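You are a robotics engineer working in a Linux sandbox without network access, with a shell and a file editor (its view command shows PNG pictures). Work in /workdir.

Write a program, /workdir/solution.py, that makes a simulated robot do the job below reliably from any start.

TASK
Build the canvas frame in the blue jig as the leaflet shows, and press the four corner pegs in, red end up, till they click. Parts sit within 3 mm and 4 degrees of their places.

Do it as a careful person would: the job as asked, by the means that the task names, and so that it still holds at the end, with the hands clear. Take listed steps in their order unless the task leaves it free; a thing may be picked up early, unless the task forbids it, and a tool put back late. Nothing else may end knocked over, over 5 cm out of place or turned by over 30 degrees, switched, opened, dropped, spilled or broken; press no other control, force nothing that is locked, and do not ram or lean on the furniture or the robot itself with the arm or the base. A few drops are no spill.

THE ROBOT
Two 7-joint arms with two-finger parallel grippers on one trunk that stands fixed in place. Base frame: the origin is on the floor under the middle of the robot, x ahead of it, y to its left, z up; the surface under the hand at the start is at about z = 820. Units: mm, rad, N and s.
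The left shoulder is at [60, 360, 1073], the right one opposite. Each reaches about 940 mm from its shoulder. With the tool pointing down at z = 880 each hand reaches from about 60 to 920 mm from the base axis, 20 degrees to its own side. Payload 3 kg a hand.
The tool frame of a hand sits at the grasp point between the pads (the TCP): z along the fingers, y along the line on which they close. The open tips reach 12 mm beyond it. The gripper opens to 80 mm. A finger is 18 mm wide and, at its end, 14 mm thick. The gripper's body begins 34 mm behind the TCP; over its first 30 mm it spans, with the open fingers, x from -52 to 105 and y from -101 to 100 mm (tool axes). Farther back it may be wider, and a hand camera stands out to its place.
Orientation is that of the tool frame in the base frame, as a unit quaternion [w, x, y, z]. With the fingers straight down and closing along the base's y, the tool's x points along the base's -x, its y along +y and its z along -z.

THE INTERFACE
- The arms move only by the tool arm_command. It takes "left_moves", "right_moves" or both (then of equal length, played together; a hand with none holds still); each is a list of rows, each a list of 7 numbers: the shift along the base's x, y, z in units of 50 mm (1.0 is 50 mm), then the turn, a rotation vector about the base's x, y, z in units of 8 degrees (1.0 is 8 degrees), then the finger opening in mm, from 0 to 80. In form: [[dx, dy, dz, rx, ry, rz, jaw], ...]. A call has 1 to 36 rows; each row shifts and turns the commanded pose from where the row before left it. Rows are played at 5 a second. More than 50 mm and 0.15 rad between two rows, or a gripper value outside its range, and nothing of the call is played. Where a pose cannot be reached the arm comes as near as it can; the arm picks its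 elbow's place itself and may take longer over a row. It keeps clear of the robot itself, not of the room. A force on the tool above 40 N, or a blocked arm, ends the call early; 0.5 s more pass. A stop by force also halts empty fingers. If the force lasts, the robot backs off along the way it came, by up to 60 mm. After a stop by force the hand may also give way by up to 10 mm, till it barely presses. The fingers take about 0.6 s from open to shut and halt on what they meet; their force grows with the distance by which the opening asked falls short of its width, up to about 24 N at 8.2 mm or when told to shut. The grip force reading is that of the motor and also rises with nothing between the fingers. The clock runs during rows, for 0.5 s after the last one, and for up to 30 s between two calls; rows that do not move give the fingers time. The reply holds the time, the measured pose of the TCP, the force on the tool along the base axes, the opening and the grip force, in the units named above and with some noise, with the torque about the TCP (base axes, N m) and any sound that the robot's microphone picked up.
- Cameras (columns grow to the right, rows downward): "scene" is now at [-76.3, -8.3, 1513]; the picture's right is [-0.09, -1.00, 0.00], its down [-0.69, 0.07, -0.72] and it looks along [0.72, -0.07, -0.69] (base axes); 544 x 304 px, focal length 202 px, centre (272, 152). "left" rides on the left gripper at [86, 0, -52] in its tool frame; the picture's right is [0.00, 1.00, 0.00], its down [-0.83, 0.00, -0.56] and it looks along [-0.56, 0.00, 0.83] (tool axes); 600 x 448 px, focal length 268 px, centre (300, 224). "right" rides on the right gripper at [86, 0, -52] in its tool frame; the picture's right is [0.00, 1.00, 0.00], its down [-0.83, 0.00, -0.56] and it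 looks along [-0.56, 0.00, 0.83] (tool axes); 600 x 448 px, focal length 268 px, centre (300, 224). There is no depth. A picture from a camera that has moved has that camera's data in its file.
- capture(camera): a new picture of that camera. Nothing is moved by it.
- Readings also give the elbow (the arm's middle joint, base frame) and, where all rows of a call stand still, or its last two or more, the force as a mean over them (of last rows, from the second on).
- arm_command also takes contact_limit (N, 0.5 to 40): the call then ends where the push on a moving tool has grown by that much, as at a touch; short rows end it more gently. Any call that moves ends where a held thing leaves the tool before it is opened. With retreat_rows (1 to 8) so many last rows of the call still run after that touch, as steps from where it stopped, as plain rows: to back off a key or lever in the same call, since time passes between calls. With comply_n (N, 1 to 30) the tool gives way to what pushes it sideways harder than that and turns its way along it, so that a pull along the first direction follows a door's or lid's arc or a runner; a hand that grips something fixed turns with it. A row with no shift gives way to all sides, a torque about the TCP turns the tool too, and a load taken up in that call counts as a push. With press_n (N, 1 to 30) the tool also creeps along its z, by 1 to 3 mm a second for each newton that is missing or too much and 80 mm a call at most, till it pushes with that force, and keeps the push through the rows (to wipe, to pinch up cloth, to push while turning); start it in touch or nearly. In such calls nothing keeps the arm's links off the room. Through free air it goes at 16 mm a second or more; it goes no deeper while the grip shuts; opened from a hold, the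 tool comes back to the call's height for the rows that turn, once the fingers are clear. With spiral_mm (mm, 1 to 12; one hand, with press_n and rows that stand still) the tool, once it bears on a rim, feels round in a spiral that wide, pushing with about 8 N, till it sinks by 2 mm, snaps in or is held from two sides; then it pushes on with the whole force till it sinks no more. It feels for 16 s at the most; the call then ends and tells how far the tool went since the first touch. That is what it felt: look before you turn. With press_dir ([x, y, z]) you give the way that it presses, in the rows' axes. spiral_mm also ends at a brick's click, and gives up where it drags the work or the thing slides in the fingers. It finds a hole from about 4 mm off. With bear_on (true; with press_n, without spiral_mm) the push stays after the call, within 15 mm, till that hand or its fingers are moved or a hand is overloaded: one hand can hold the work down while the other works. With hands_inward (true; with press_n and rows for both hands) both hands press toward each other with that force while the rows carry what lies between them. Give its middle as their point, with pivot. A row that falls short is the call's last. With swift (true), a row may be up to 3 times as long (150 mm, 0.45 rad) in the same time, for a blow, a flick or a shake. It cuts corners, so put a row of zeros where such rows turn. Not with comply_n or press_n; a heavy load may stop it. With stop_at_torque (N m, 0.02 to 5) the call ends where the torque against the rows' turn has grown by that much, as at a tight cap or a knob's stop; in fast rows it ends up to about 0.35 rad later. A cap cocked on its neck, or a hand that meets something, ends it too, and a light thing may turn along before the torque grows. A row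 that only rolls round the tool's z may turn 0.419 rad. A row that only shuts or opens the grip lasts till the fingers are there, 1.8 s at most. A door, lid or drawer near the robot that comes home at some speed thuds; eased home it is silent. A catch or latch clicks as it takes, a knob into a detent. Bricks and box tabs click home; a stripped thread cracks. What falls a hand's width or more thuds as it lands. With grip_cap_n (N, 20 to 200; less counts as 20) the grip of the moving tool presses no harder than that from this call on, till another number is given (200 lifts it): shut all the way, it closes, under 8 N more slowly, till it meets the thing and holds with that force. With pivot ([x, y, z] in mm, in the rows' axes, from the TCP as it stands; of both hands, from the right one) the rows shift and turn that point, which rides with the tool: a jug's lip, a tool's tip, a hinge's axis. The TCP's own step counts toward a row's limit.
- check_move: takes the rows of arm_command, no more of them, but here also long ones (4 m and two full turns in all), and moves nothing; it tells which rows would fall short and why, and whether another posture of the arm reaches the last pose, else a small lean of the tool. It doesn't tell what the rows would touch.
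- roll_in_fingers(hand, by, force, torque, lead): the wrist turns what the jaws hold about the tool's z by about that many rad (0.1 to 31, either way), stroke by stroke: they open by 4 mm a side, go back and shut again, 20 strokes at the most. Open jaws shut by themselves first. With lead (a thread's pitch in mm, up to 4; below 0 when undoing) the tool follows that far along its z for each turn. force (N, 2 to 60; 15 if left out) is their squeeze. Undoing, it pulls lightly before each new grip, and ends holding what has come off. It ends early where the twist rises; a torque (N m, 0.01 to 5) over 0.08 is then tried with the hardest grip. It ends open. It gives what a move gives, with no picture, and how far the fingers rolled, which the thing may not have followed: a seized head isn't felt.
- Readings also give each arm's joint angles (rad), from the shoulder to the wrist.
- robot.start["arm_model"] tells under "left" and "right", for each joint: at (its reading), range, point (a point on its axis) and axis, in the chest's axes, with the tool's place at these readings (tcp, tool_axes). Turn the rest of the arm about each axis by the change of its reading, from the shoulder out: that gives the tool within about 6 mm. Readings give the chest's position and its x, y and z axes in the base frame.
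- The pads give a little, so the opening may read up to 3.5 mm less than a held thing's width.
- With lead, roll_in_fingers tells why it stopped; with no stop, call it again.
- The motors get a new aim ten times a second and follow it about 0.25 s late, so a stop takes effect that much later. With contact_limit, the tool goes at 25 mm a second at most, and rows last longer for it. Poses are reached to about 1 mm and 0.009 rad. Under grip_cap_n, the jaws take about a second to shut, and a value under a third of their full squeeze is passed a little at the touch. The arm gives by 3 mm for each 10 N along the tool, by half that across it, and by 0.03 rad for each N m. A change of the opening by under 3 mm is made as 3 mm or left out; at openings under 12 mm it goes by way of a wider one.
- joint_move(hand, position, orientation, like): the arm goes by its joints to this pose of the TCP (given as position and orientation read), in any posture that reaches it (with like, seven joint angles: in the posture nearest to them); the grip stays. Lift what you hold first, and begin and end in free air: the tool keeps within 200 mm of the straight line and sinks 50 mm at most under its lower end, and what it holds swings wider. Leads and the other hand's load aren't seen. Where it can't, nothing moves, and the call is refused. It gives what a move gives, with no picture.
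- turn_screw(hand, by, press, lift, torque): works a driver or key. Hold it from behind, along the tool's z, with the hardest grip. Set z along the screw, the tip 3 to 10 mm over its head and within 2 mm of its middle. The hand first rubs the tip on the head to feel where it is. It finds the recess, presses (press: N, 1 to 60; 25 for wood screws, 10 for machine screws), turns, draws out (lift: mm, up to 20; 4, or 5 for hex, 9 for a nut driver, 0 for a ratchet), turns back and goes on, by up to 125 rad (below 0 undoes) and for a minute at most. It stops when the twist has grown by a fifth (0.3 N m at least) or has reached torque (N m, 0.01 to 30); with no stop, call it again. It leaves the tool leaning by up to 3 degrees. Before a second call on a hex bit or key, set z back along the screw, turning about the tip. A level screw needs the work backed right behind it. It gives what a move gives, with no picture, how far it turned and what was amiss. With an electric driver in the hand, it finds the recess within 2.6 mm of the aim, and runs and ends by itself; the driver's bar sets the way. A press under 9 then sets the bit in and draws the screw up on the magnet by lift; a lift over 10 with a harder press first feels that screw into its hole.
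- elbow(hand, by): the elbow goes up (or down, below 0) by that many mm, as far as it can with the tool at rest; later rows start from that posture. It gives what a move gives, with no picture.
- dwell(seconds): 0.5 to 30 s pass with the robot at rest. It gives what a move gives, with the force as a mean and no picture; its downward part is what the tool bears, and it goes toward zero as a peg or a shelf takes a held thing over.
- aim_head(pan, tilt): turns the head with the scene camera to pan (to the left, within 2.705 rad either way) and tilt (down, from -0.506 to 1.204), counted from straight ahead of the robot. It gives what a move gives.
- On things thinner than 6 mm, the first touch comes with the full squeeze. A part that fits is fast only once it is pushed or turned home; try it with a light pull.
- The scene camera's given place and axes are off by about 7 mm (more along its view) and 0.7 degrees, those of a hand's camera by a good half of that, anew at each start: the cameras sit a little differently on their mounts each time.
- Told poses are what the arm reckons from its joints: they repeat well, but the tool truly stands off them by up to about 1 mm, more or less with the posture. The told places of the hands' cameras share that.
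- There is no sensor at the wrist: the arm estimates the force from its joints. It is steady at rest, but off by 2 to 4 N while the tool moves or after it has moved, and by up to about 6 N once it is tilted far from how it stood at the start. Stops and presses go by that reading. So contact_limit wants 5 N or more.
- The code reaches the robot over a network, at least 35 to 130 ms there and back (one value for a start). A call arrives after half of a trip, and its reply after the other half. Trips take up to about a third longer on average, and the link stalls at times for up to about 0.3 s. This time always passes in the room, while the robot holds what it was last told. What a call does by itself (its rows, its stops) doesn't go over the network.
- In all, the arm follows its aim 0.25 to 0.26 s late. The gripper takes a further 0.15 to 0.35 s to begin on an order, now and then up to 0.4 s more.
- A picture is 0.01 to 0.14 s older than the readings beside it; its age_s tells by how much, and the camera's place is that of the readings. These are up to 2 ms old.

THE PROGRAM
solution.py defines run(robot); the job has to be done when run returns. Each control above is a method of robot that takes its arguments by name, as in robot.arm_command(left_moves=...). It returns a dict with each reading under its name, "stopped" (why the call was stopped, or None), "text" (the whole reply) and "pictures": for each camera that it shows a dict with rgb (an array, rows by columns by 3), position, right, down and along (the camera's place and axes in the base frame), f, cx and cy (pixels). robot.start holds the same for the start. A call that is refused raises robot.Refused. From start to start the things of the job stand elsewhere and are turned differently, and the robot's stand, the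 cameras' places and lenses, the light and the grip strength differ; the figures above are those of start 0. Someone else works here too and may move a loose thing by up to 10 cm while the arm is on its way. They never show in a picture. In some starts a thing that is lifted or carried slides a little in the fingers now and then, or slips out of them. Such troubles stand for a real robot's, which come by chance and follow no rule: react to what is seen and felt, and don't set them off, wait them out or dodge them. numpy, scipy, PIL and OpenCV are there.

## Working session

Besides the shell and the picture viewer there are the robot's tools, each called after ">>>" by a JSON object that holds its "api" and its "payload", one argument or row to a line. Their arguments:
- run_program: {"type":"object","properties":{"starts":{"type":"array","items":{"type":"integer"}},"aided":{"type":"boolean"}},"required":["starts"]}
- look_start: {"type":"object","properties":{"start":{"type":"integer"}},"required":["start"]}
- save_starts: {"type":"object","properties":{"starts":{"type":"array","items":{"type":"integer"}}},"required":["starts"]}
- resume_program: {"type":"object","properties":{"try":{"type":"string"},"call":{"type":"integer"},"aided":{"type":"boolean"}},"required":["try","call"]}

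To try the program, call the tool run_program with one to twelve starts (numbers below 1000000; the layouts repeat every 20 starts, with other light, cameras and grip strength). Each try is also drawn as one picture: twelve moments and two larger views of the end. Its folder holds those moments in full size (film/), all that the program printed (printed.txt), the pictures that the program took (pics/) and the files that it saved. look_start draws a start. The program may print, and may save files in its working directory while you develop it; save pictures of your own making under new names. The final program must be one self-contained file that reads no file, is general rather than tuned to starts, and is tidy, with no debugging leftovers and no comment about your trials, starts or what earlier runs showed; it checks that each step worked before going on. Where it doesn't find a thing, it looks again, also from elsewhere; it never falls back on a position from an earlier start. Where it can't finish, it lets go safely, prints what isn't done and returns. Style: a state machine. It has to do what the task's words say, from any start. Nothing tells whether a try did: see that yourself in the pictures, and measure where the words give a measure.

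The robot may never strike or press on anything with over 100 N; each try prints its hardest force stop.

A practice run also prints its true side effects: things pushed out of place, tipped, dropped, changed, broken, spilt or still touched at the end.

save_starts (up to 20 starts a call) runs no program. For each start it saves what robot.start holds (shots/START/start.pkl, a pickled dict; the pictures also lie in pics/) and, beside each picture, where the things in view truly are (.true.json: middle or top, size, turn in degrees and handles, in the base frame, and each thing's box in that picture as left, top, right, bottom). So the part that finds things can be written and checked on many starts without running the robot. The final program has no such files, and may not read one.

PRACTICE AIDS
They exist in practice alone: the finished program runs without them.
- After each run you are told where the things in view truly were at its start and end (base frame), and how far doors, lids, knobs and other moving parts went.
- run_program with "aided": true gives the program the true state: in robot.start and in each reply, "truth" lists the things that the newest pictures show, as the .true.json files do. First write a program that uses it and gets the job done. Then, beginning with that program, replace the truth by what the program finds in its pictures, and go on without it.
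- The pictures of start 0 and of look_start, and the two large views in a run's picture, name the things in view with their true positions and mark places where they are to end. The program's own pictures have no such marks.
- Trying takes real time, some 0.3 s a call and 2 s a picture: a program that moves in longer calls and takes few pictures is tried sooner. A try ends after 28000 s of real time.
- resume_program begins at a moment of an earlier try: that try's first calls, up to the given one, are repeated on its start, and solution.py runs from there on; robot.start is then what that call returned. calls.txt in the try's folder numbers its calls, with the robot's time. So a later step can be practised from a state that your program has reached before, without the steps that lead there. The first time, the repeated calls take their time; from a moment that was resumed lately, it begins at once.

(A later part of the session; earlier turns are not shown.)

View /workdir/view/r0.png

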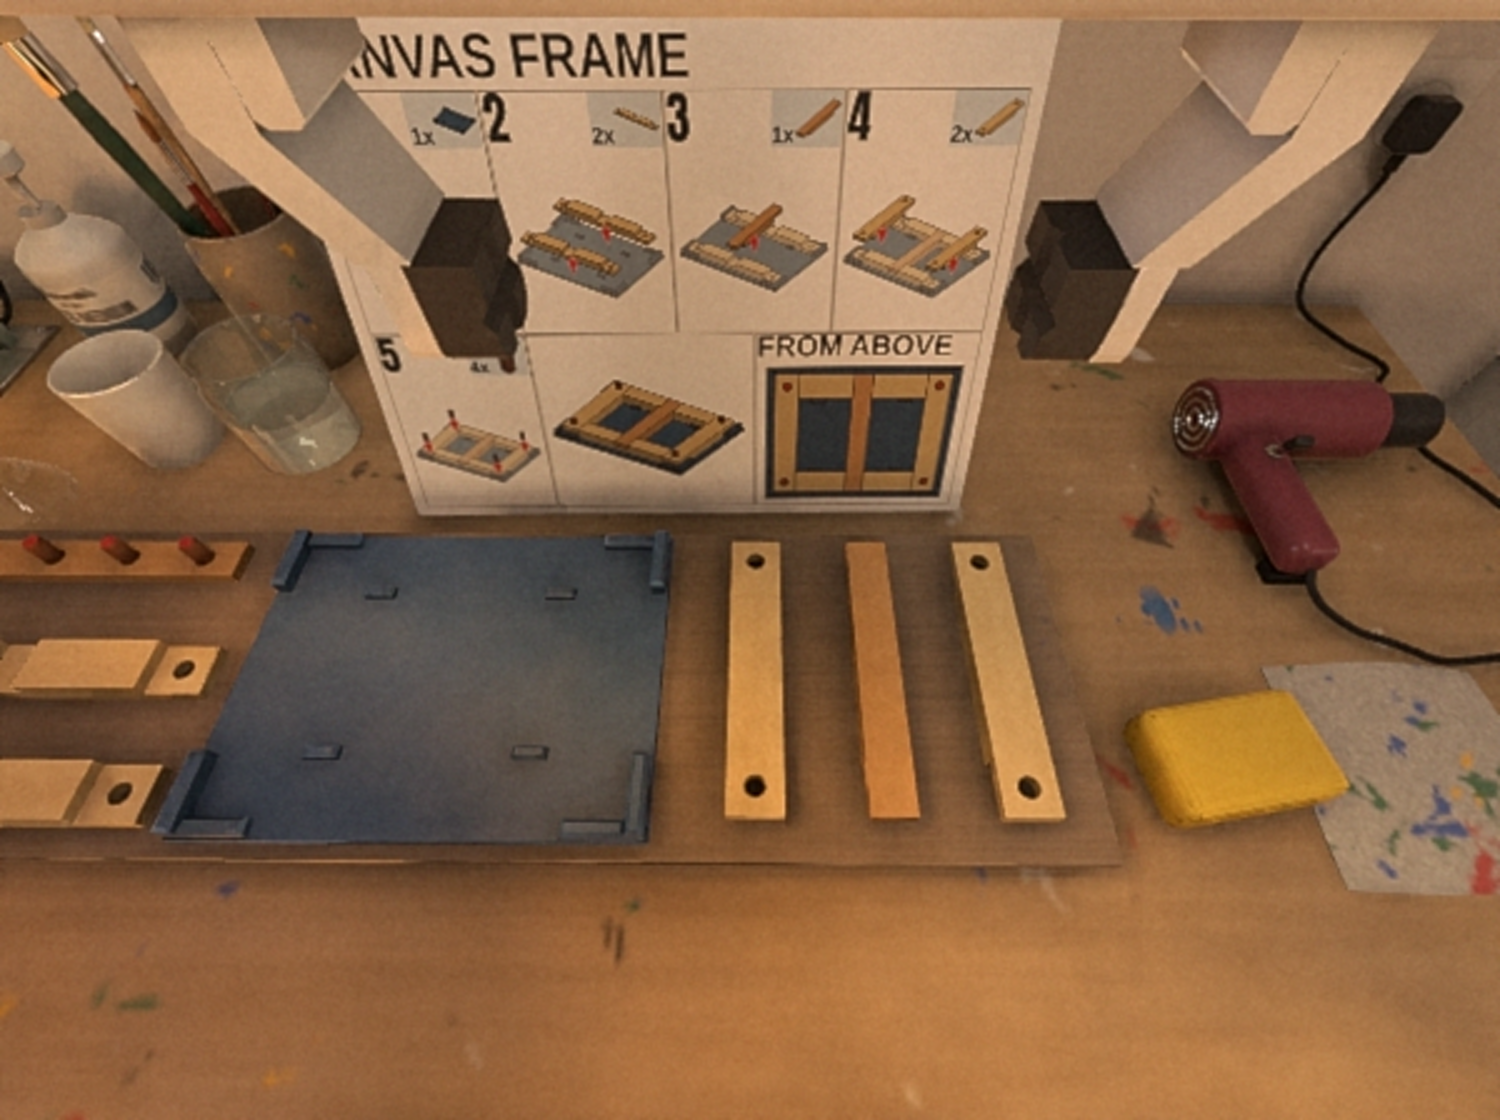

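View /workdir/view/scenes_a.png

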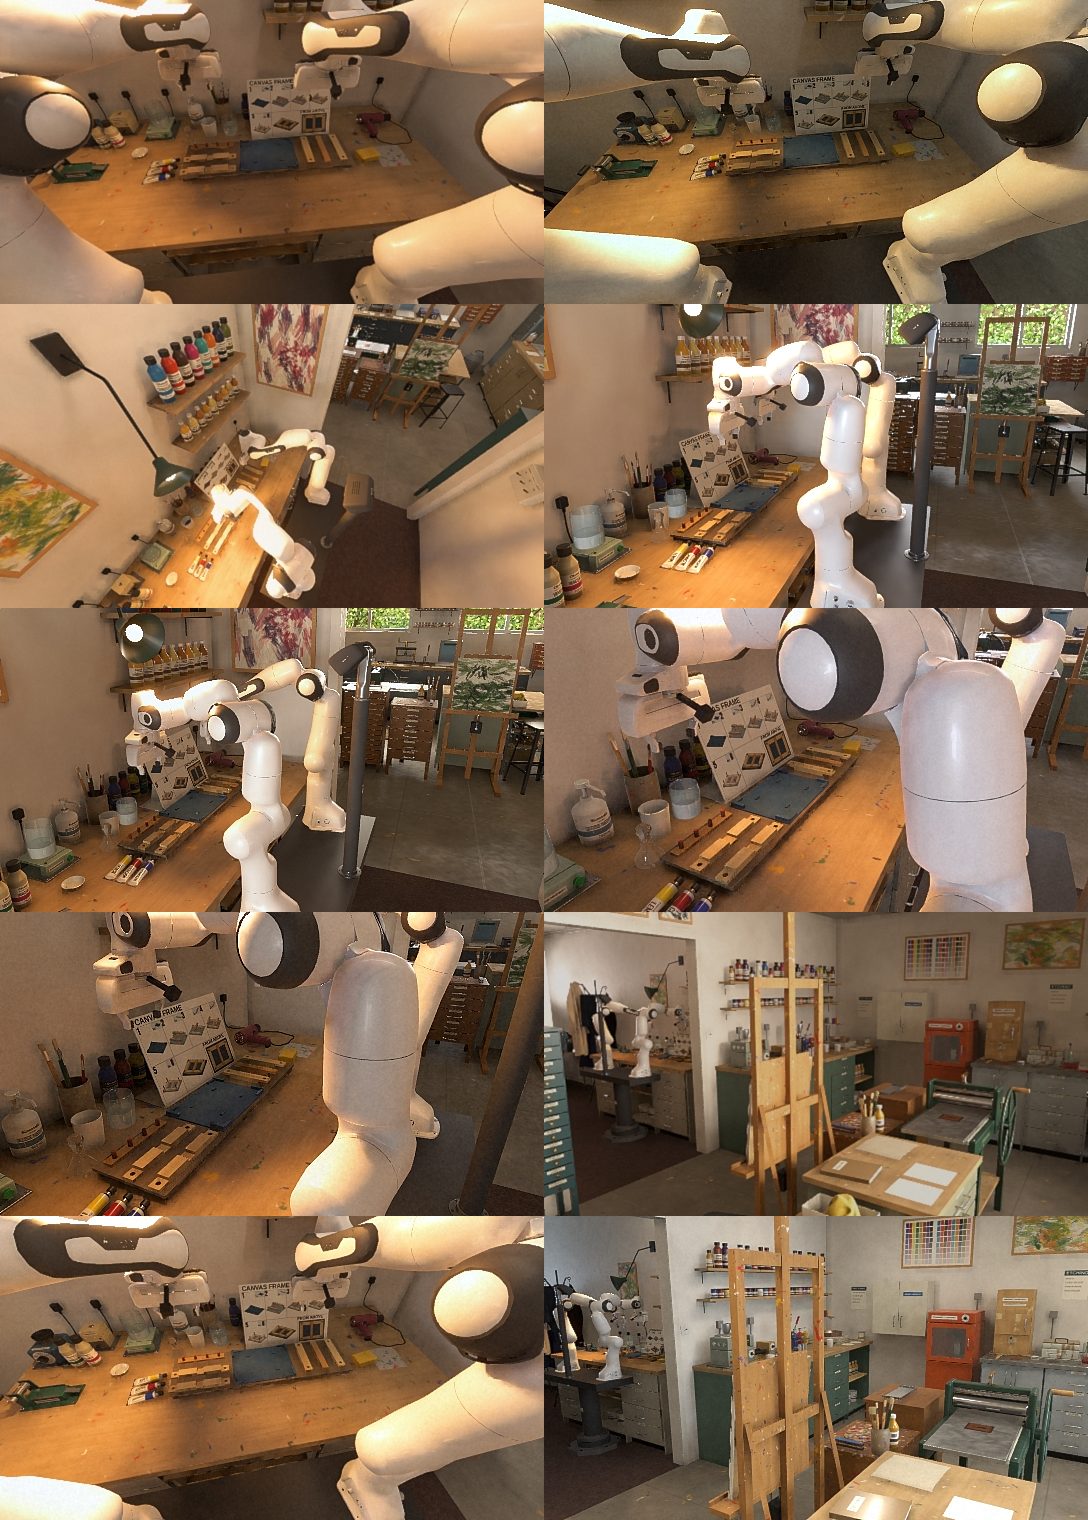

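View /workdir/view/scenes_b.png

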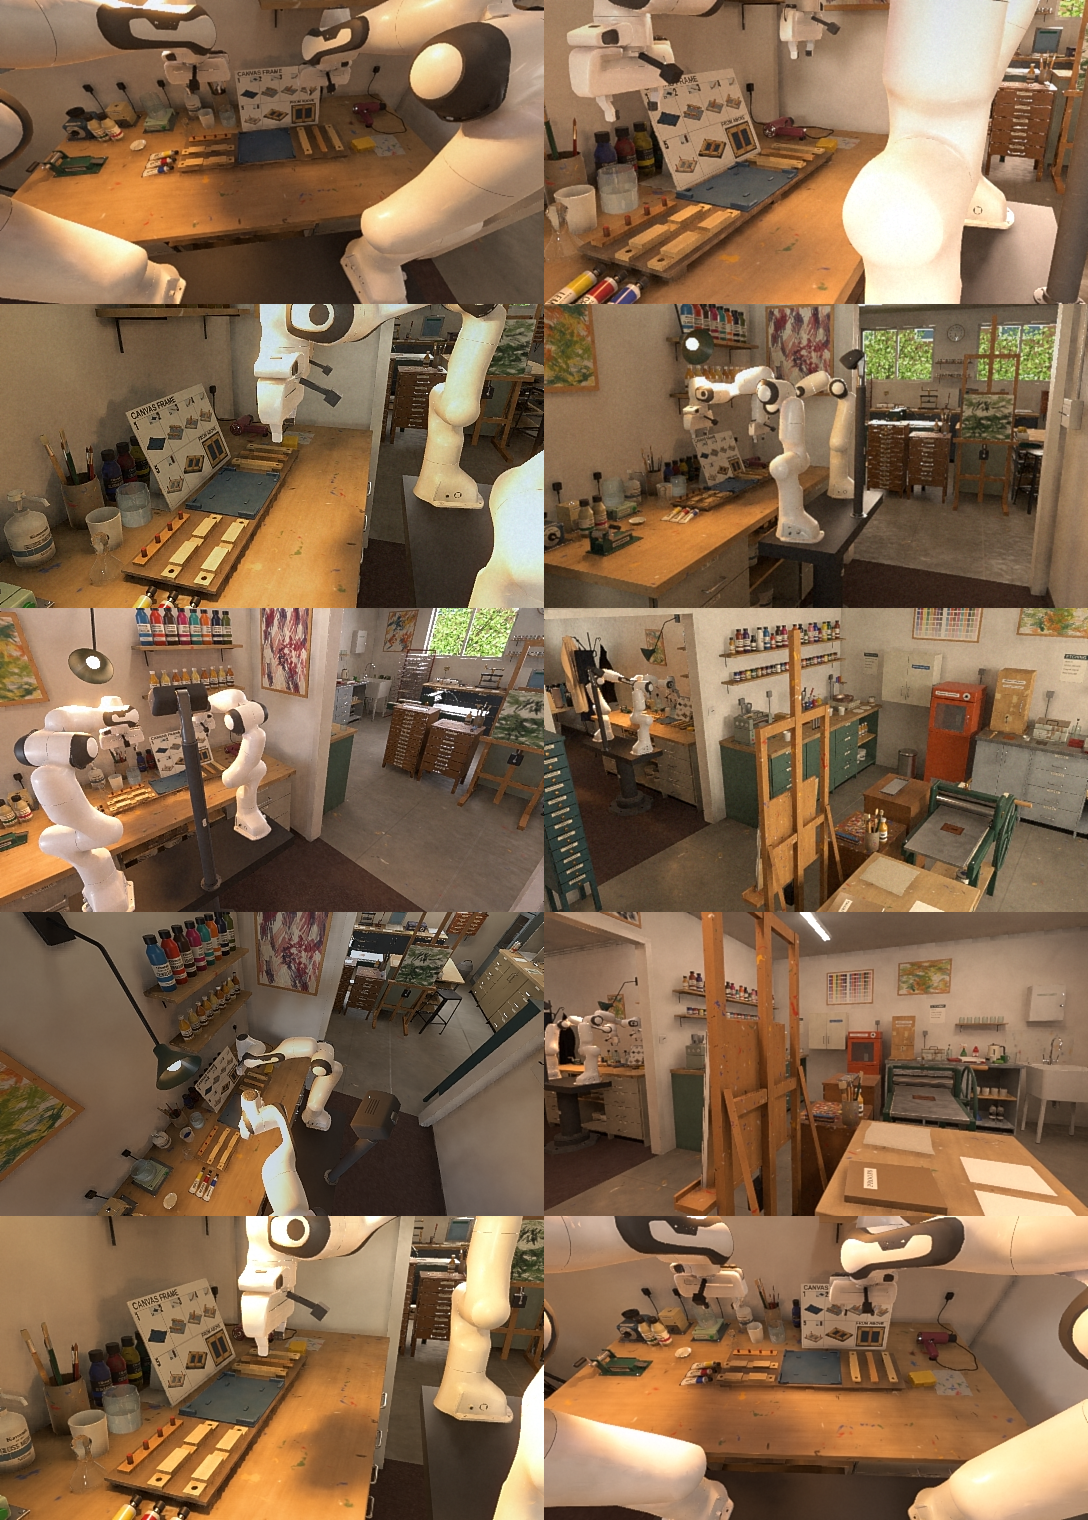

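```bash
cd /workdir; python3 -c "
import pickle,numpy as np,cv2
for cam in ['left','right']:
  rows=[]
  for s in range(20):
    d=pickle.load(open(f'shots/{s}/start.pkl','rb'))
    im=np.ascontiguousarray(d['pictures'][cam]['rgb'][::-1,::-1])
    im=cv2.resize(im,(400,299),interpolation=cv2.INTER_AREA)
    cv2.putText(im,str(s),(5,20),0,0.7,(0,255,0),2)
    rows.append(im)
  im=np.vstack([np.hstack(rows[i:i+4]) for i in range(0,20,4)])
  cv2.imwrite(f'view/all_{cam}.png',im[:,:,::-1])
for s in range(20):
    d=pickle.load(open(f'shots/{s}/start.pkl','rb'))
    o=[]
    for cam in ['left','right']:
        p=d['pictures'][cam]
        o.append((np.round(p['position']-d[cam+'_position'],1),p['along'],p['f'],p['rgb'].shape))
    print(s,o)
"

```

```text
0 [(array([-86.2,  -0.3,  52.5]), array([ 0.5618,  0.    , -0.8273]), 268.1, (448, 600, 3)), (array([-86.8,  -1.3,  52. ]), array([ 5.628e-01, -5.000e-04, -8.267e-01]), 268.1, (448, 600, 3))]
1 [(array([-86.5,   0.3,  53.1]), array([ 0.5617, -0.0011, -0.8274]), 268.1, (448, 600, 3)), (array([-85.6,   1.4,  52.2]), array([ 0.5624, -0.001 , -0.8269]), 268.1, (448, 600, 3))]
2 [(array([-86. ,   0. ,  52.8]), array([ 0.5623,  0.0009, -0.827 ]), 268.1, (448, 600, 3)), (array([-85. ,   0. ,  52.3]), array([ 5.614e-01,  4.000e-04, -8.276e-01]), 268.1, (448, 600, 3))]
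3 [(array([-86.1,   0.3,  52.9]), array([ 5.616e-01, -3.000e-04, -8.274e-01]), 268.1, (448, 600, 3)), (array([-84.7,   0.1,  52.2]), array([ 0.5611, -0.0013, -0.8277]), 268.1, (448, 600, 3))]
4 [(array([-85.8,   0.4,  53.2]), array([ 0.5617,  0.0019, -0.8273]), 268.1, (448, 600, 3)), (array([-85.2,  -1.1,  52. ]), array([ 0.5616,  0.002 , -0.8274]), 268.1, (448, 600, 3))]
5 [(array([-87. ,   0.1,  53.1]), array([ 0.5629,  0.0009, -0.8266]), 268.1, (448, 600, 3)), (array([-88.1,   1.4,  51. ]), array([ 0.5629,  0.0015, -0.8266]), 268.1, (448, 600, 3))]
6 [(array([-86.4,  -0.5,  52.5]), array([ 0.5608,  0.0022, -0.828 ]), 268.1, (448, 600, 3)), (array([-87.4,  -0.8,  52. ]), array([ 0.562 ,  0.0024, -0.8272]), 268.1, (448, 600, 3))]
7 [(array([-87. ,  -0.2,  52.9]), array([ 5.619e-01, -7.000e-04, -8.272e-01]), 268.1, (448, 600, 3)), (array([-87.3,   1.3,  51.9]), array([ 0.5627, -0.0019, -0.8266]), 268.1, (448, 600, 3))]
8 [(array([-85.9,   0. ,  52.8]), array([ 0.5634, -0.0009, -0.8263]), 268.1, (448, 600, 3)), (array([-85.3,  -0.9,  52.2]), array([ 0.5633, -0.0012, -0.8262]), 268.1, (448, 600, 3))]
9 [(array([-86.3,  -0.3,  52.7]), array([ 5.625e-01,  1.000e-04, -8.268e-01]), 268.1, (448, 600, 3)), (array([-87.5,  -0.4,  51.8]), array([ 5.625e-01,  2.000e-04, -8.267e-01]), 268.1, (448, 600, 3))]
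10 [(array([-86.6,  -0.7,  52.8]), array([ 0.5624, -0.0014, -0.8269]), 268.1, (448, 600, 3)), (array([-87.9,  -0.4,  52.2]), array([ 5.615e-01, -1.000e-04, -8.274e-01]), 268.1, (448, 600, 3))]
11 [(array([-86.2,  -0.3,  52.5]), array([ 5.623e-01, -2.000e-04, -8.269e-01]), 268.1, (448, 600, 3)), (array([-87.3,  -1. ,  52. ]), array([ 5.626e-01, -5.000e-04, -8.268e-01]), 268.1, (448, 600, 3))]
12 [(array([-86.7,   0.2,  52.6]), array([ 5.616e-01,  4.000e-04, -8.274e-01]), 268.1, (448, 600, 3)), (array([-85.7,   1. ,  52.2]), array([ 5.618e-01,  2.000e-04, -8.273e-01]), 268.1, (448, 600, 3))]
13 [(array([-86.8,   0.1,  53. ]), array([ 0.5634, -0.001 , -0.8262]), 268.1, (448, 600, 3)), (array([-86.5,   1.7,  52. ]), array([ 0.5633, -0.001 , -0.8263]), 268.1, (448, 600, 3))]
14 [(array([-86.1,  -0.2,  52.5]), array([ 5.645e-01,  6.000e-04, -8.254e-01]), 268.1, (448, 600, 3)), (array([-86.5,  -1.7,  52.1]), array([ 0.5615,  0.001 , -0.8274]), 268.1, (448, 600, 3))]
15 [(array([-86.7,  -0.5,  53. ]), array([ 5.622e-01,  4.000e-04, -8.270e-01]), 268.1, (448, 600, 3)), (array([-87.5,   1.1,  52.3]), array([ 5.622e-01, -1.000e-04, -8.270e-01]), 268.1, (448, 600, 3))]
16 [(array([-86.6,  -0.1,  53.1]), array([ 5.623e-01, -5.000e-04, -8.269e-01]), 268.1, (448, 600, 3)), (array([-87.8,   0.4,  52.1]), array([ 5.616e-01, -3.000e-04, -8.274e-01]), 268.1, (448, 600, 3))]
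17 [(array([-86.6,  -0.6,  52.9]), array([ 5.625e-01,  4.000e-04, -8.268e-01]), 268.1, (448, 600, 3)), (array([-87.4,  -1.6,  52.2]), array([ 5.618e-01, -8.000e-04, -8.273e-01]), 268.1, (448, 600, 3))]
18 [(array([-86.8,   0.4,  52.9]), array([ 0.5617,  0.001 , -0.8274]), 268.1, (448, 600, 3)), (array([-85.3,   0.9,  52. ]), array([ 5.619e-01,  6.000e-04, -8.272e-01]), 268.1, (448, 600, 3))]
19 [(array([-84.8,  -0.3,  50.2]), array([ 5.616e-01,  4.000e-04, -8.274e-01]), 268.1, (448, 600, 3)), (array([-89.5,   1.7,  50.6]), array([ 5.610e-01,  2.000e-04, -8.278e-01]), 268.1, (448, 600, 3))]
```

View /workdir/view/all_left.png

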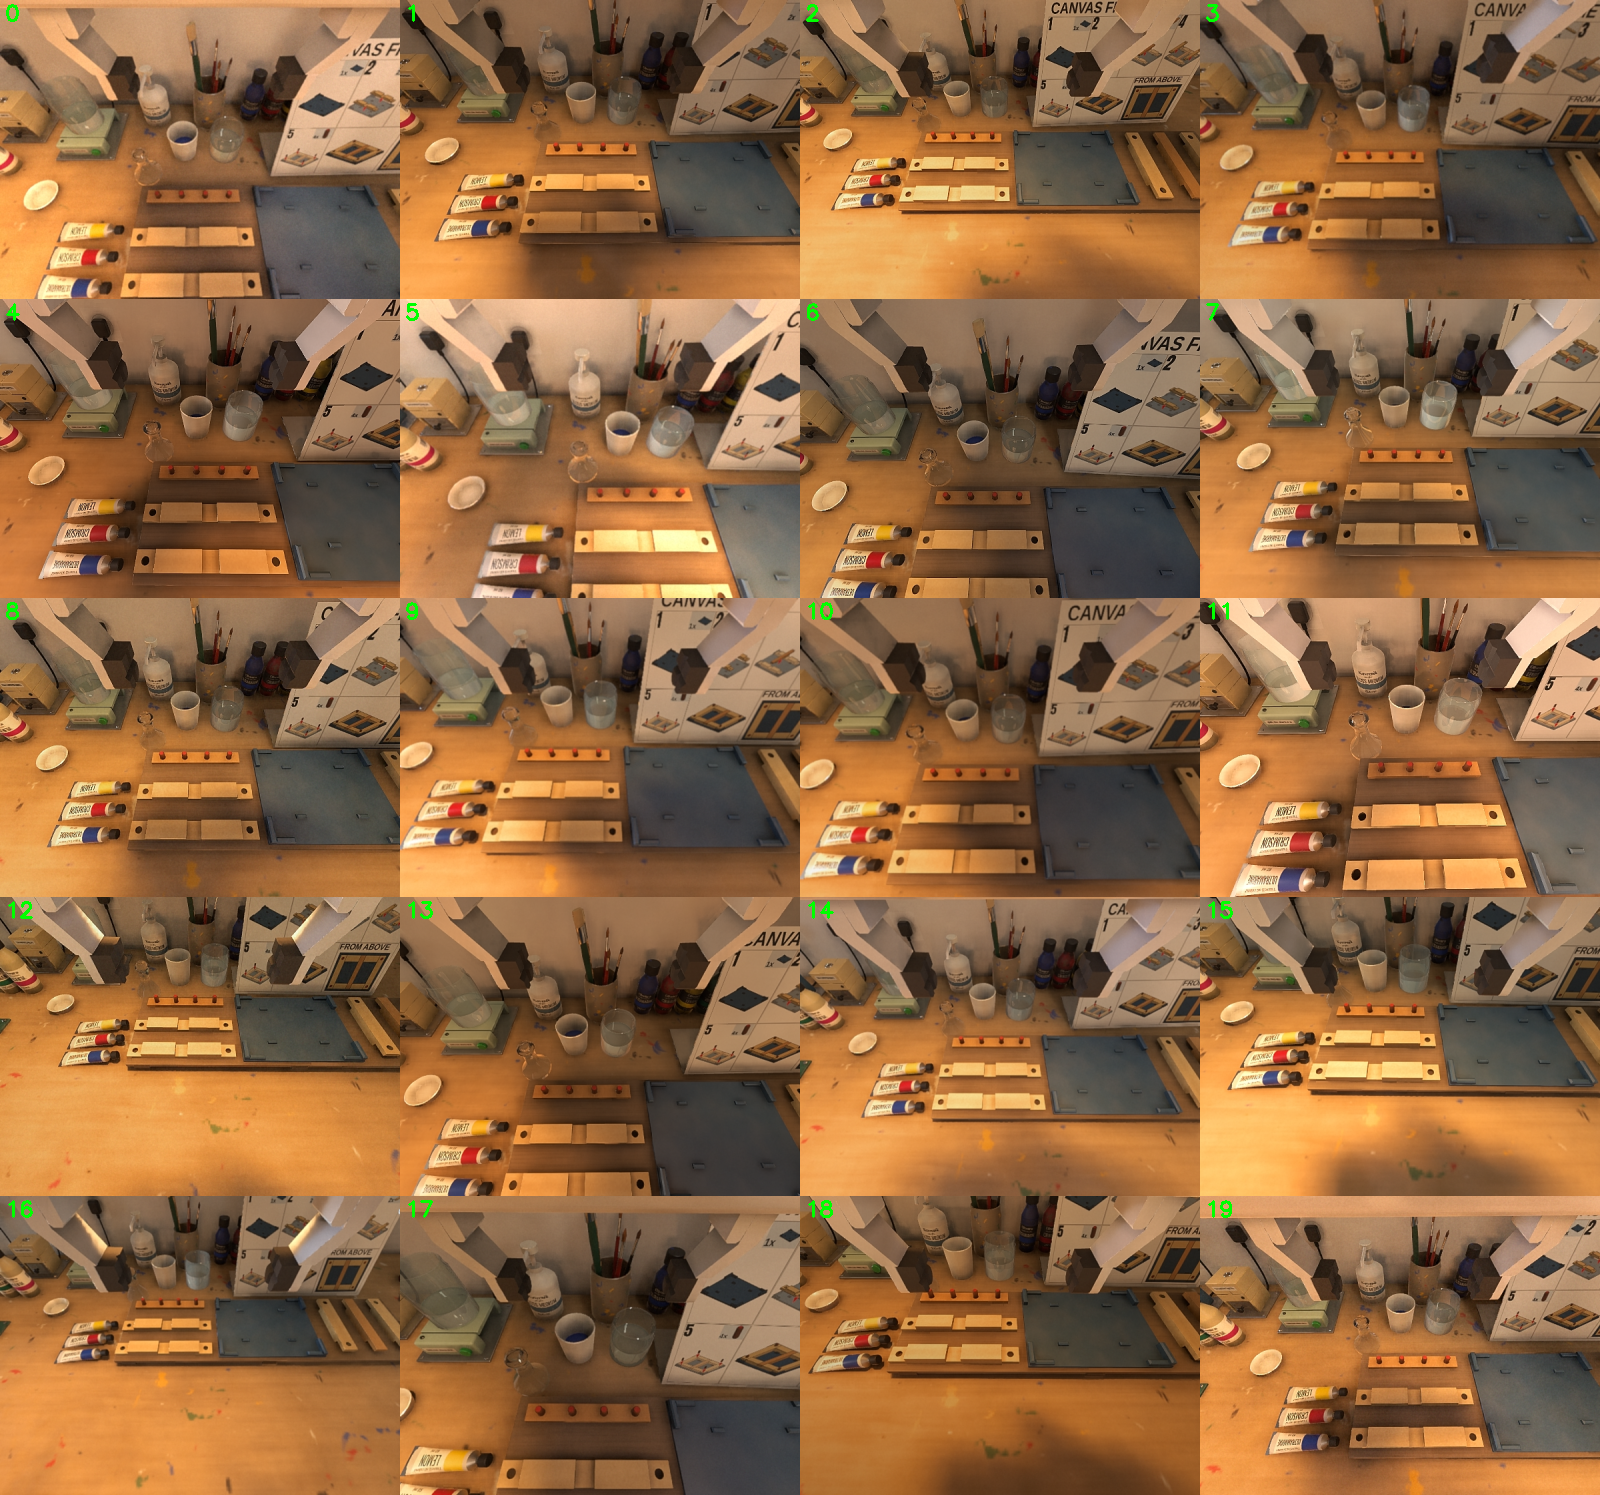

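View /workdir/view/all_right.png

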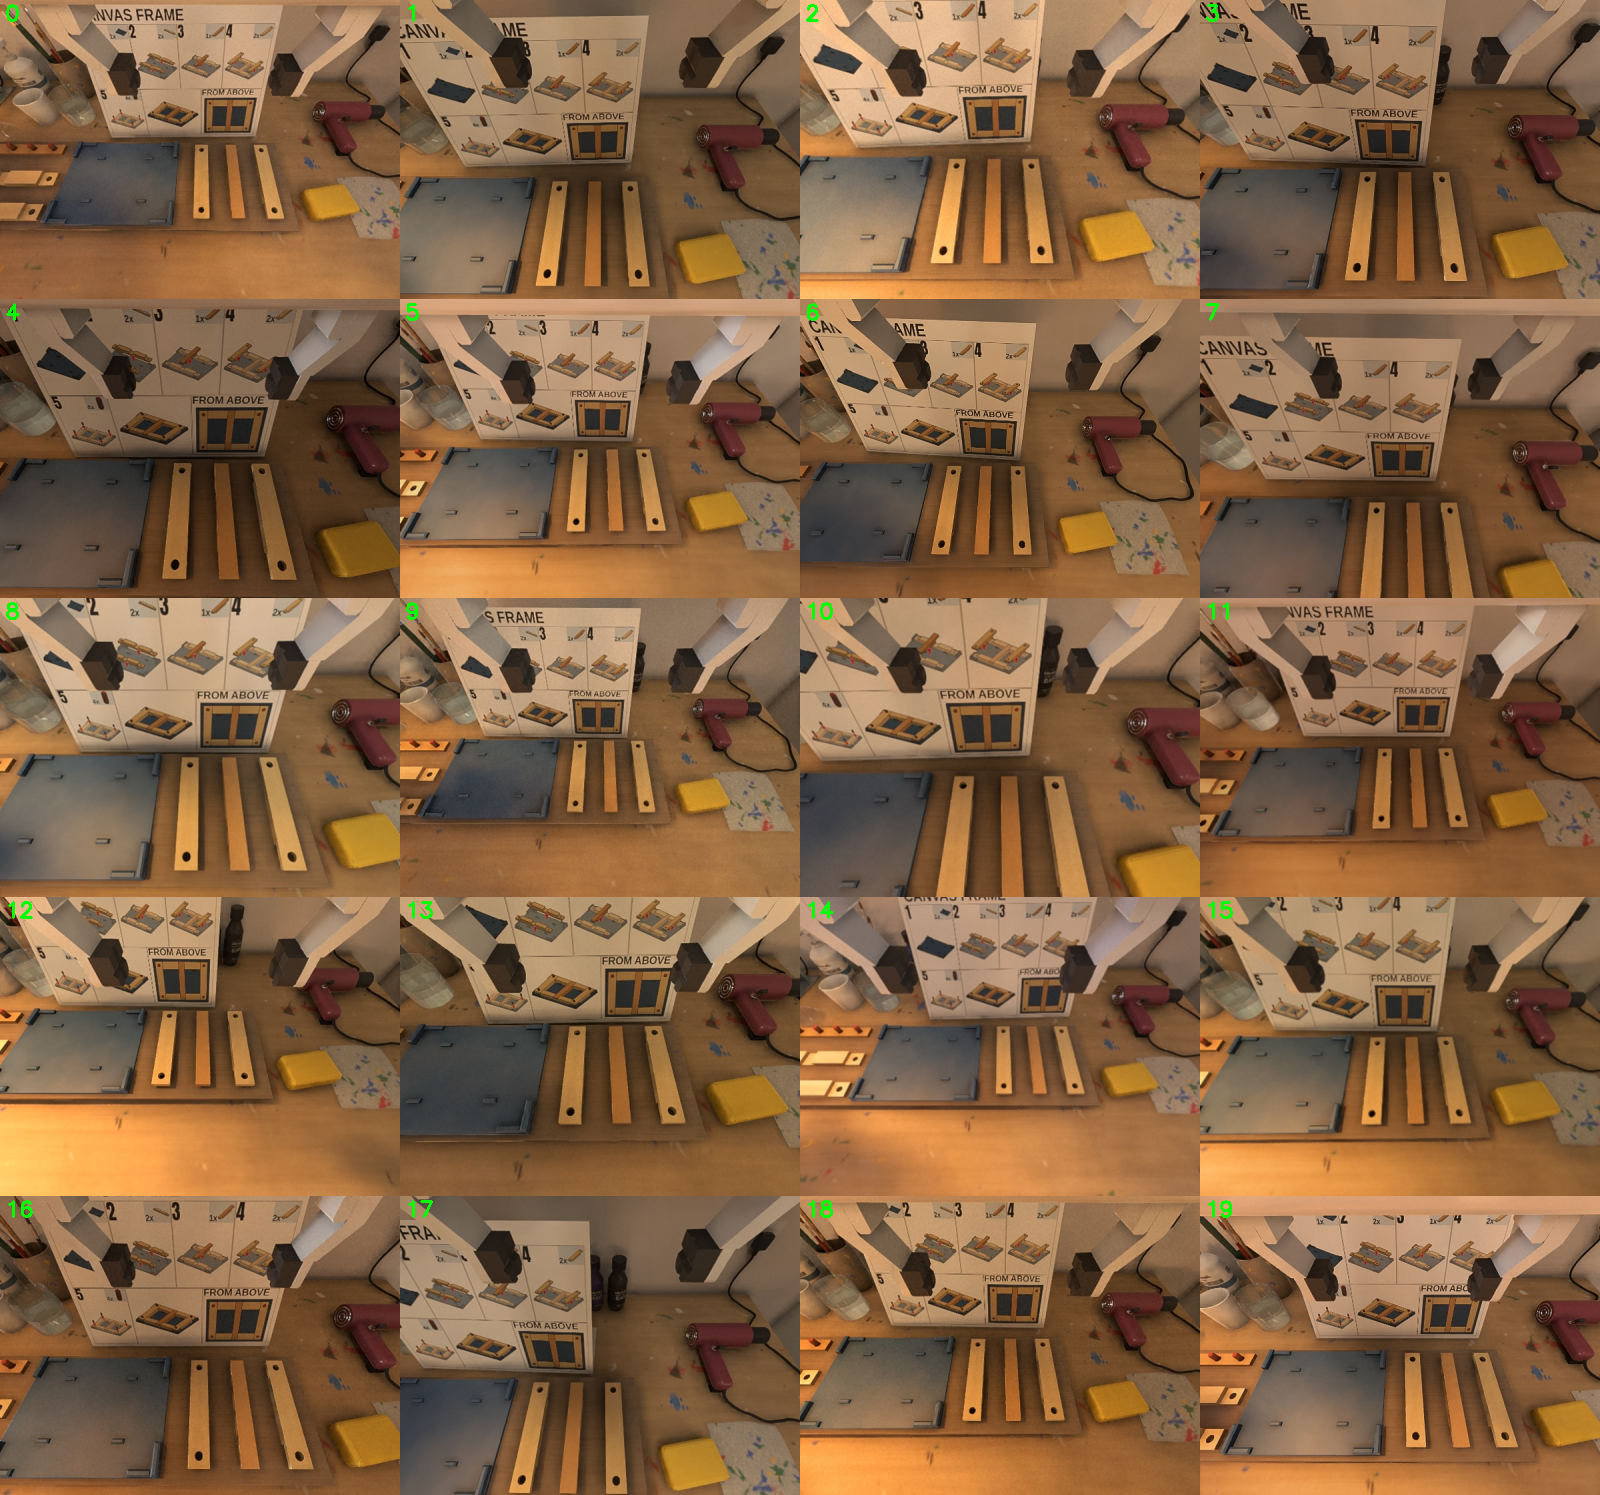

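>>> {"api": "look_start", "payload": {
  "start": 4
}}

```text
time: 0.0
left_position: [566.3, 186.0, 1142.3]
left_orientation: [0.0, 0.0, 1.0, 0.0]
left_force: [0.0, 0.0, 0.0]
left_wrist_torque: [0.0, 0.0, 0.0]
left_gripper_width: 80.0
left_grip_force: 0.1
left_joint angles: [0.239, -0.079, 0.089, 1.976, 0.007, 1.244, 0.325]
left_elbow: [114.0, 338.9, 1393.9]
right_position: [578.2, -324.1, 1105.3]
right_orientation: [0.0, 0.0, 1.0, 0.0]
right_force: [0.0, 0.0, 0.0]
right_wrist_torque: [0.0, 0.0, 0.0]
right_gripper_width: 80.0
right_grip_force: 0.0
right_joint angles: [0.03, -0.108, 0.037, 2.105, 0.003, 1.145, 0.066]
right_elbow: [108.1, -355.0, 1396.2]
chest position: [0.1, 0.1, 1073.0]
chest axes: [[1.0, 0.0, 0.0], [0.0, 1.0, 0.0], [0.0, 0.0, 1.0]]
pictures: runs/002_start4/pics/000_scene.png, runs/002_start4/pics/000_right.png, runs/002_start4/pics/000_left.png
```

```bash
cd /workdir; mkdir -p dev; cat > dev/base.py <<'EOF'
import numpy as np, pickle, time
from scipy.spatial.transform import Rotation as Rot

DOWN = np.array([[-1., 0, 0], [0, 1, 0], [0, 0, -1]])
def rotz(a): return Rot.from_rotvec([0, 0, a]).as_matrix()
def roty(a): return Rot.from_rotvec([0, a, 0]).as_matrix()
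def rotx(a): return Rot.from_rotvec([a, 0, 0]).as_matrix()
def qmat(q): return Rot.from_quat([q[1], q[2], q[3], q[0]]).as_matrix()
D = np.radians

class Rig:
    def __init__(s, robot):
        s.r = robot; s.last = robot.start; s.jaw = {'left': 80., 'right': 80.}; s.log = []
    def pose(s, h): return np.array(s.last[h + '_position'], float), qmat(s.last[h + '_orientation'])
    def rows(s, h, p, R, jaw, step=40., astep=0.13):
        p0, R0 = s.pose(h)
        d = np.asarray(p, float) - p0; w = Rot.from_matrix(R @ R0.T).as_rotvec()
        n = int(max(1, np.ceil(np.linalg.norm(d) / step), np.ceil(np.linalg.norm(w) / astep)))
        return [list(d / n / 50) + list(w / n / D(8)) + [jaw]] * n
    def go(s, h, p, R=None, jaw=None, step=40., extra=0, **kw):
        if R is None: R = s.pose(h)[1]
        if jaw is not None: s.jaw[h] = jaw
        rows = s.rows(h, p, R, s.jaw[h], step) + [[0] * 6 + [s.jaw[h]]] * extra
        rows = [[float(v) for v in r] for r in rows]
        for i in range(0, len(rows), 36):
            s.last = s.r.arm_command(**{h + '_moves': rows[i:i + 36]}, **kw)
        q, Q = s.pose(h)
        print('go', h, np.round(p, 1), 'err', np.round(q - p, 1), 'ang', np.round(np.degrees(Rot.from_matrix(Q @ R.T).as_rotvec()), 2), 'F', s.last[h + '_force'], 'w', s.last[h+'_gripper_width'], s.last['stopped'], 't', s.last['time'], list(s.last.get('pictures', {})), s.last[h+'_joint angles'])
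        return s.last
    def snap(s, h, tag=''):
        r = s.r.capture(camera=h)
        s.log.append(dict(tag=tag, hand=h, pic=r['pictures'][h], reply={k: v for k, v in r.items() if k != 'pictures'}, before={k: v for k, v in s.last.items() if k != 'pictures'}))
        return r
    def save(s, name='log.pkl'): pickle.dump(s.log, open(name, 'wb'))
EOF
cat > dev/e1.py <<'EOF'
def run(robot):
    g = Rig(robot)
    J = [t for t in robot.start['truth'] if t['name'] == 'squaring jig'][0]['centre']
    J = np.array([J[0], J[1], 0.])
    print(robot.start['truth'][:2])
    g.go('right', [500, -450, 1100], DOWN)
    print(g.last['text']); print(g.last.keys())
    r = g.snap('right', 'r0'); print(r['text']); print(r.keys())
    for tag, p, yaw in [('over', (-20, 120, 1060), 0), ('jig', (-20, 0, 1020), 0), ('jig near', (-30, 90, 930), 0), ('jig far', (50, 90, 930), 0),
                        ('jig90', (-40, 0, 1000), -90), ('jig90b', (-60, 60, 920), -90), ('long90', (-78, 268, 1000), -90), ('long90b', (-78, 268, 910), -90),
                        ('long0', (-60, 268, 1000), 0), ('long0b', (-3, 200, 920), 0), ('peg', (80, 215, 920), 0), ('peg2', (80, 189, 895), 0), ('up', (0, 200, 1050), 0)]:
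        g.go('left', J + p, rotz(D(yaw)) @ DOWN, extra=1)
        g.snap('left', tag)
    g.go('left', J + (-50, 350, 1100), DOWN)
    for tag, p, yaw in [('over', (-20, -200, 1060), 0), ('short', (0, -190, 920), 0), ('short2', (-30, -230, 1000), 0), ('short90', (-60, -190, 1000), 90), ('short90', (-60, -265, 920), 90),
                        ('short90', (-60, -100, 1000), 90), ('jig', (-20, 0, 1020), 0), ('jig near', (-30, -90, 930), 0), ('jig far', (50, -90, 930), 0)]:
        g.go('right', J + p, rotz(D(yaw)) @ DOWN, extra=1)
        g.snap('right', tag)
    g.save()
EOF
cat dev/base.py dev/e1.py > solution.py
```

```text
(no output)
```

>>> {"api": "run_program", "payload": {
  "starts": [4],
  "aided": true
}}

```text
start 4: the program ran to its end; ended at 48 s after 47 calls; force stops 0; side effects: none; picture: runs/003_start4/film.png
truly, at the start (base frame, mm): squaring jig middle [571.0, -100.0, 855.0], turned -90.0 degrees; long frame bar middle [493.0, 168.0, 855.0], turned -90.0 degrees; short frame bar middle [571.0, -290.0, 855.0], turned 0.0 degrees; long frame bar middle [568.0, 168.0, 855.0], turned -90.0 degrees; short frame bar middle [571.0, -440.0, 855.0], turned 0.0 degrees; cross brace middle [571.0, -365.0, 855.0], turned 0.0 degrees; corner peg middle [651.0, 245.0, 860.0], turned -90.0 degrees; corner peg middle [651.0, 193.0, 860.0], turned -90.0 degrees; corner peg middle [651.0, 141.0, 860.0], turned -90.0 degrees; corner peg middle [651.0, 89.0, 860.0], turned -90.0 degrees; canvas frame leaflet middle [772.0, -256.0, 963.0], turned -89.0 degrees; tube cap middle [584.0, 321.0, 841.0], turned 91.0 degrees; tube cap middle [536.0, 321.0, 841.0], turned 91.0 degrees; tube cap middle [488.0, 321.0, 841.0], turned 91.0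 degrees; muller middle [723.0, 285.0, 872.0], turned -90.0 degrees; frame parts board middle [571.0, -100.0, 837.0], turned -90.0 degrees
truly, at the end (base frame, mm): squaring jig middle [571.0, -100.0, 855.0], turned -90.0 degrees; long frame bar middle [493.0, 168.0, 855.0], turned -90.0 degrees; short frame bar middle [571.0, -290.0, 855.0], turned 0.0 degrees; long frame bar middle [568.0, 168.0, 855.0], turned -90.0 degrees; short frame bar middle [571.0, -440.0, 855.0], turned 0.0 degrees; cross brace middle [571.0, -365.0, 855.0], turned 0.0 degrees; corner peg middle [651.0, 245.0, 860.0], turned -90.0 degrees; corner peg middle [651.0, 193.0, 860.0], turned -90.0 degrees; corner peg middle [651.0, 141.0, 860.0], turned -90.0 degrees; corner peg middle [651.0, 89.0, 860.0], turned -90.0 degrees; frame parts board middle [571.0, -100.0, 837.0], turned -90.0 degrees; canvas frame leaflet middle [772.0, -256.0, 963.0], turned -89.0 degrees; tube cap middle [536.0, 321.0, 841.0], turned 91.0 degrees; tube cap middle [488.0, 321.0, 841.0], turned 91.0 degrees; tube cap middle [584.0, 321.0, 841.0], turned 91.0 degrees; paint tube middle [536.0, 392.0, 831.0], turned 91.0 degrees
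truly, parts that move: hair dryer power switch turns from 0 (shut) to 50 (open) degrees: -0 at the start, -0 to -0 on the way, -0 at the end
0.012, 0.058, 0.426, 2.482, -0.047, 0.607, -1.117]
go left [ 511.  168. 1000.] err [ 0.6 -0.6  0.9] ang [0. 0. 0.] F [-1.6, -0.5, -0.3] w 80.0 None t 20.7 [] [-0.017, -0.086, 0.419, 2.354, 0.047, 0.866, 0.368]
go left [568. 100. 920.] err [-0.4  0.  -0.9] ang [ 0.    0.11 -0.11] F [-2.1, 0.6, 0.1] w 80.0 None t 22.2 [] [0.059, 0.295, 0.422, 2.133, -0.176, 0.747, 0.593]
go left [651. 115. 920.] err [0.1 0.3 0.7] ang [ 0.23 -0.11  0.34] F [-1.3, 0.7, -1.7] w 80.0 None t 23.9 [] [0.031, 0.48, 0.398, 1.85, -0.244, 0.857, 0.557]
go left [651.  89. 895.] err [ 0.  -0.4 -0.1] ang [0.   0.23 0.  ] F [-0.6, 0.3, -0.5] w 80.0 None t 25.0 [] [0.08, 0.553, 0.387, 1.808, -0.269, 0.834, 0.599]
go left [ 571.  100. 1050.] err [ 0.6 -0.2  0.1] ang [-0.23 -0.23 -0.11] F [-1.5, -0.4, -1.1] w 80.0 None t 27.0 [] [0.009, 0.106, 0.475, 2.005, -0.054, 1.037, 0.506]
go left [ 521.  250. 1100.] err [ 0.2  0.1 -0.3] ang [-0.34 -0.23 -0.11] F [-2.0, 0.2, -0.2] w 80.0 None t 28.7 [] [-0.099, -0.258, 0.309, 2.265, 0.093, 1.119, 0.159]
go right [ 551. -300. 1060.] err [-0.4 -0.3  0.1] ang [0. 0. 0.] F [0.1, -1.1, -0.5] w 80.0 None t 30.6 [] [0.047, -0.145, 0.072, 2.265, 0.012, 1.021, 0.112]
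go right [ 571. -290.  920.] err [-0.1  0.2  0. ] ang [0.   0.11 0.  ] F [-0.8, -0.8, -0.2] w 80.0 None t 32.4 [] [0.056, 0.133, 0.08, 2.334, -0.017, 0.675, 0.148]
go right [ 541. -330. 1000.] err [ 0.  -0.1 -0.1] ang [0. 0. 0.] F [0.2, 1.2, -1.0] w 80.0 None t 33.9 [] [0.016, -0.103, 0.045, 2.388, 0.007, 0.857, 0.058]
go right [ 511. -290. 1000.] err [-0.1  0.7  0.5] ang [-0.08 -0.24 -0.16] F [0.5, -1.9, -0.3] w 80.0 None t 37.5 [] [0.164, -0.18, -0.009, 2.471, -0.005, 0.846, -1.407]
go right [ 511. -365.  920.] err [ 0.4 -0.3 -0.1] ang [0.41 0.08 0.16] F [-0.5, 1.3, -0.5] w 80.0 None t 39.1 [] [0.093, -0.03, -0.106, 2.552, 0.005, 0.62, -1.592]
go right [ 511. -200. 1000.] err [-0.3  0.7 -0.1] ang [-0.32  0.16  0.16] F [-0.6, -1.1, 2.2] w 80.0 None t 41.1 [] [0.253, -0.112, 0.089, 2.395, 0.009, 0.864, -1.237]
go right [ 551. -100. 1020.] err [ 0.  -1.1 -0.5] ang [ 0.   -0.11 -0.23] F [-1.2, -0.8, 0.7] w 80.0 None t 44.6 [] [0.304, 0.077, 0.185, 2.114, -0.017, 0.949, 0.503]
go right [ 541. -190.  930.] err [-0.2  0.  -0.3] ang [ 0.11 -0.11 -0.23] F [0.6, -0.4, 0.2] w 80.0 None t 46.4 [] [0.222, 0.098, 0.117, 2.353, -0.016, 0.689, 0.354]
go right [ 621. -190.  930.] err [ 0.1  0.2 -0.1] ang [0.   0.23 0.23] F [-2.3, -1.4, 1.2] w 80.0 None t 47.9 [] [0.202, 0.293, 0.096, 2.068, -0.038, 0.785, 0.318]
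```

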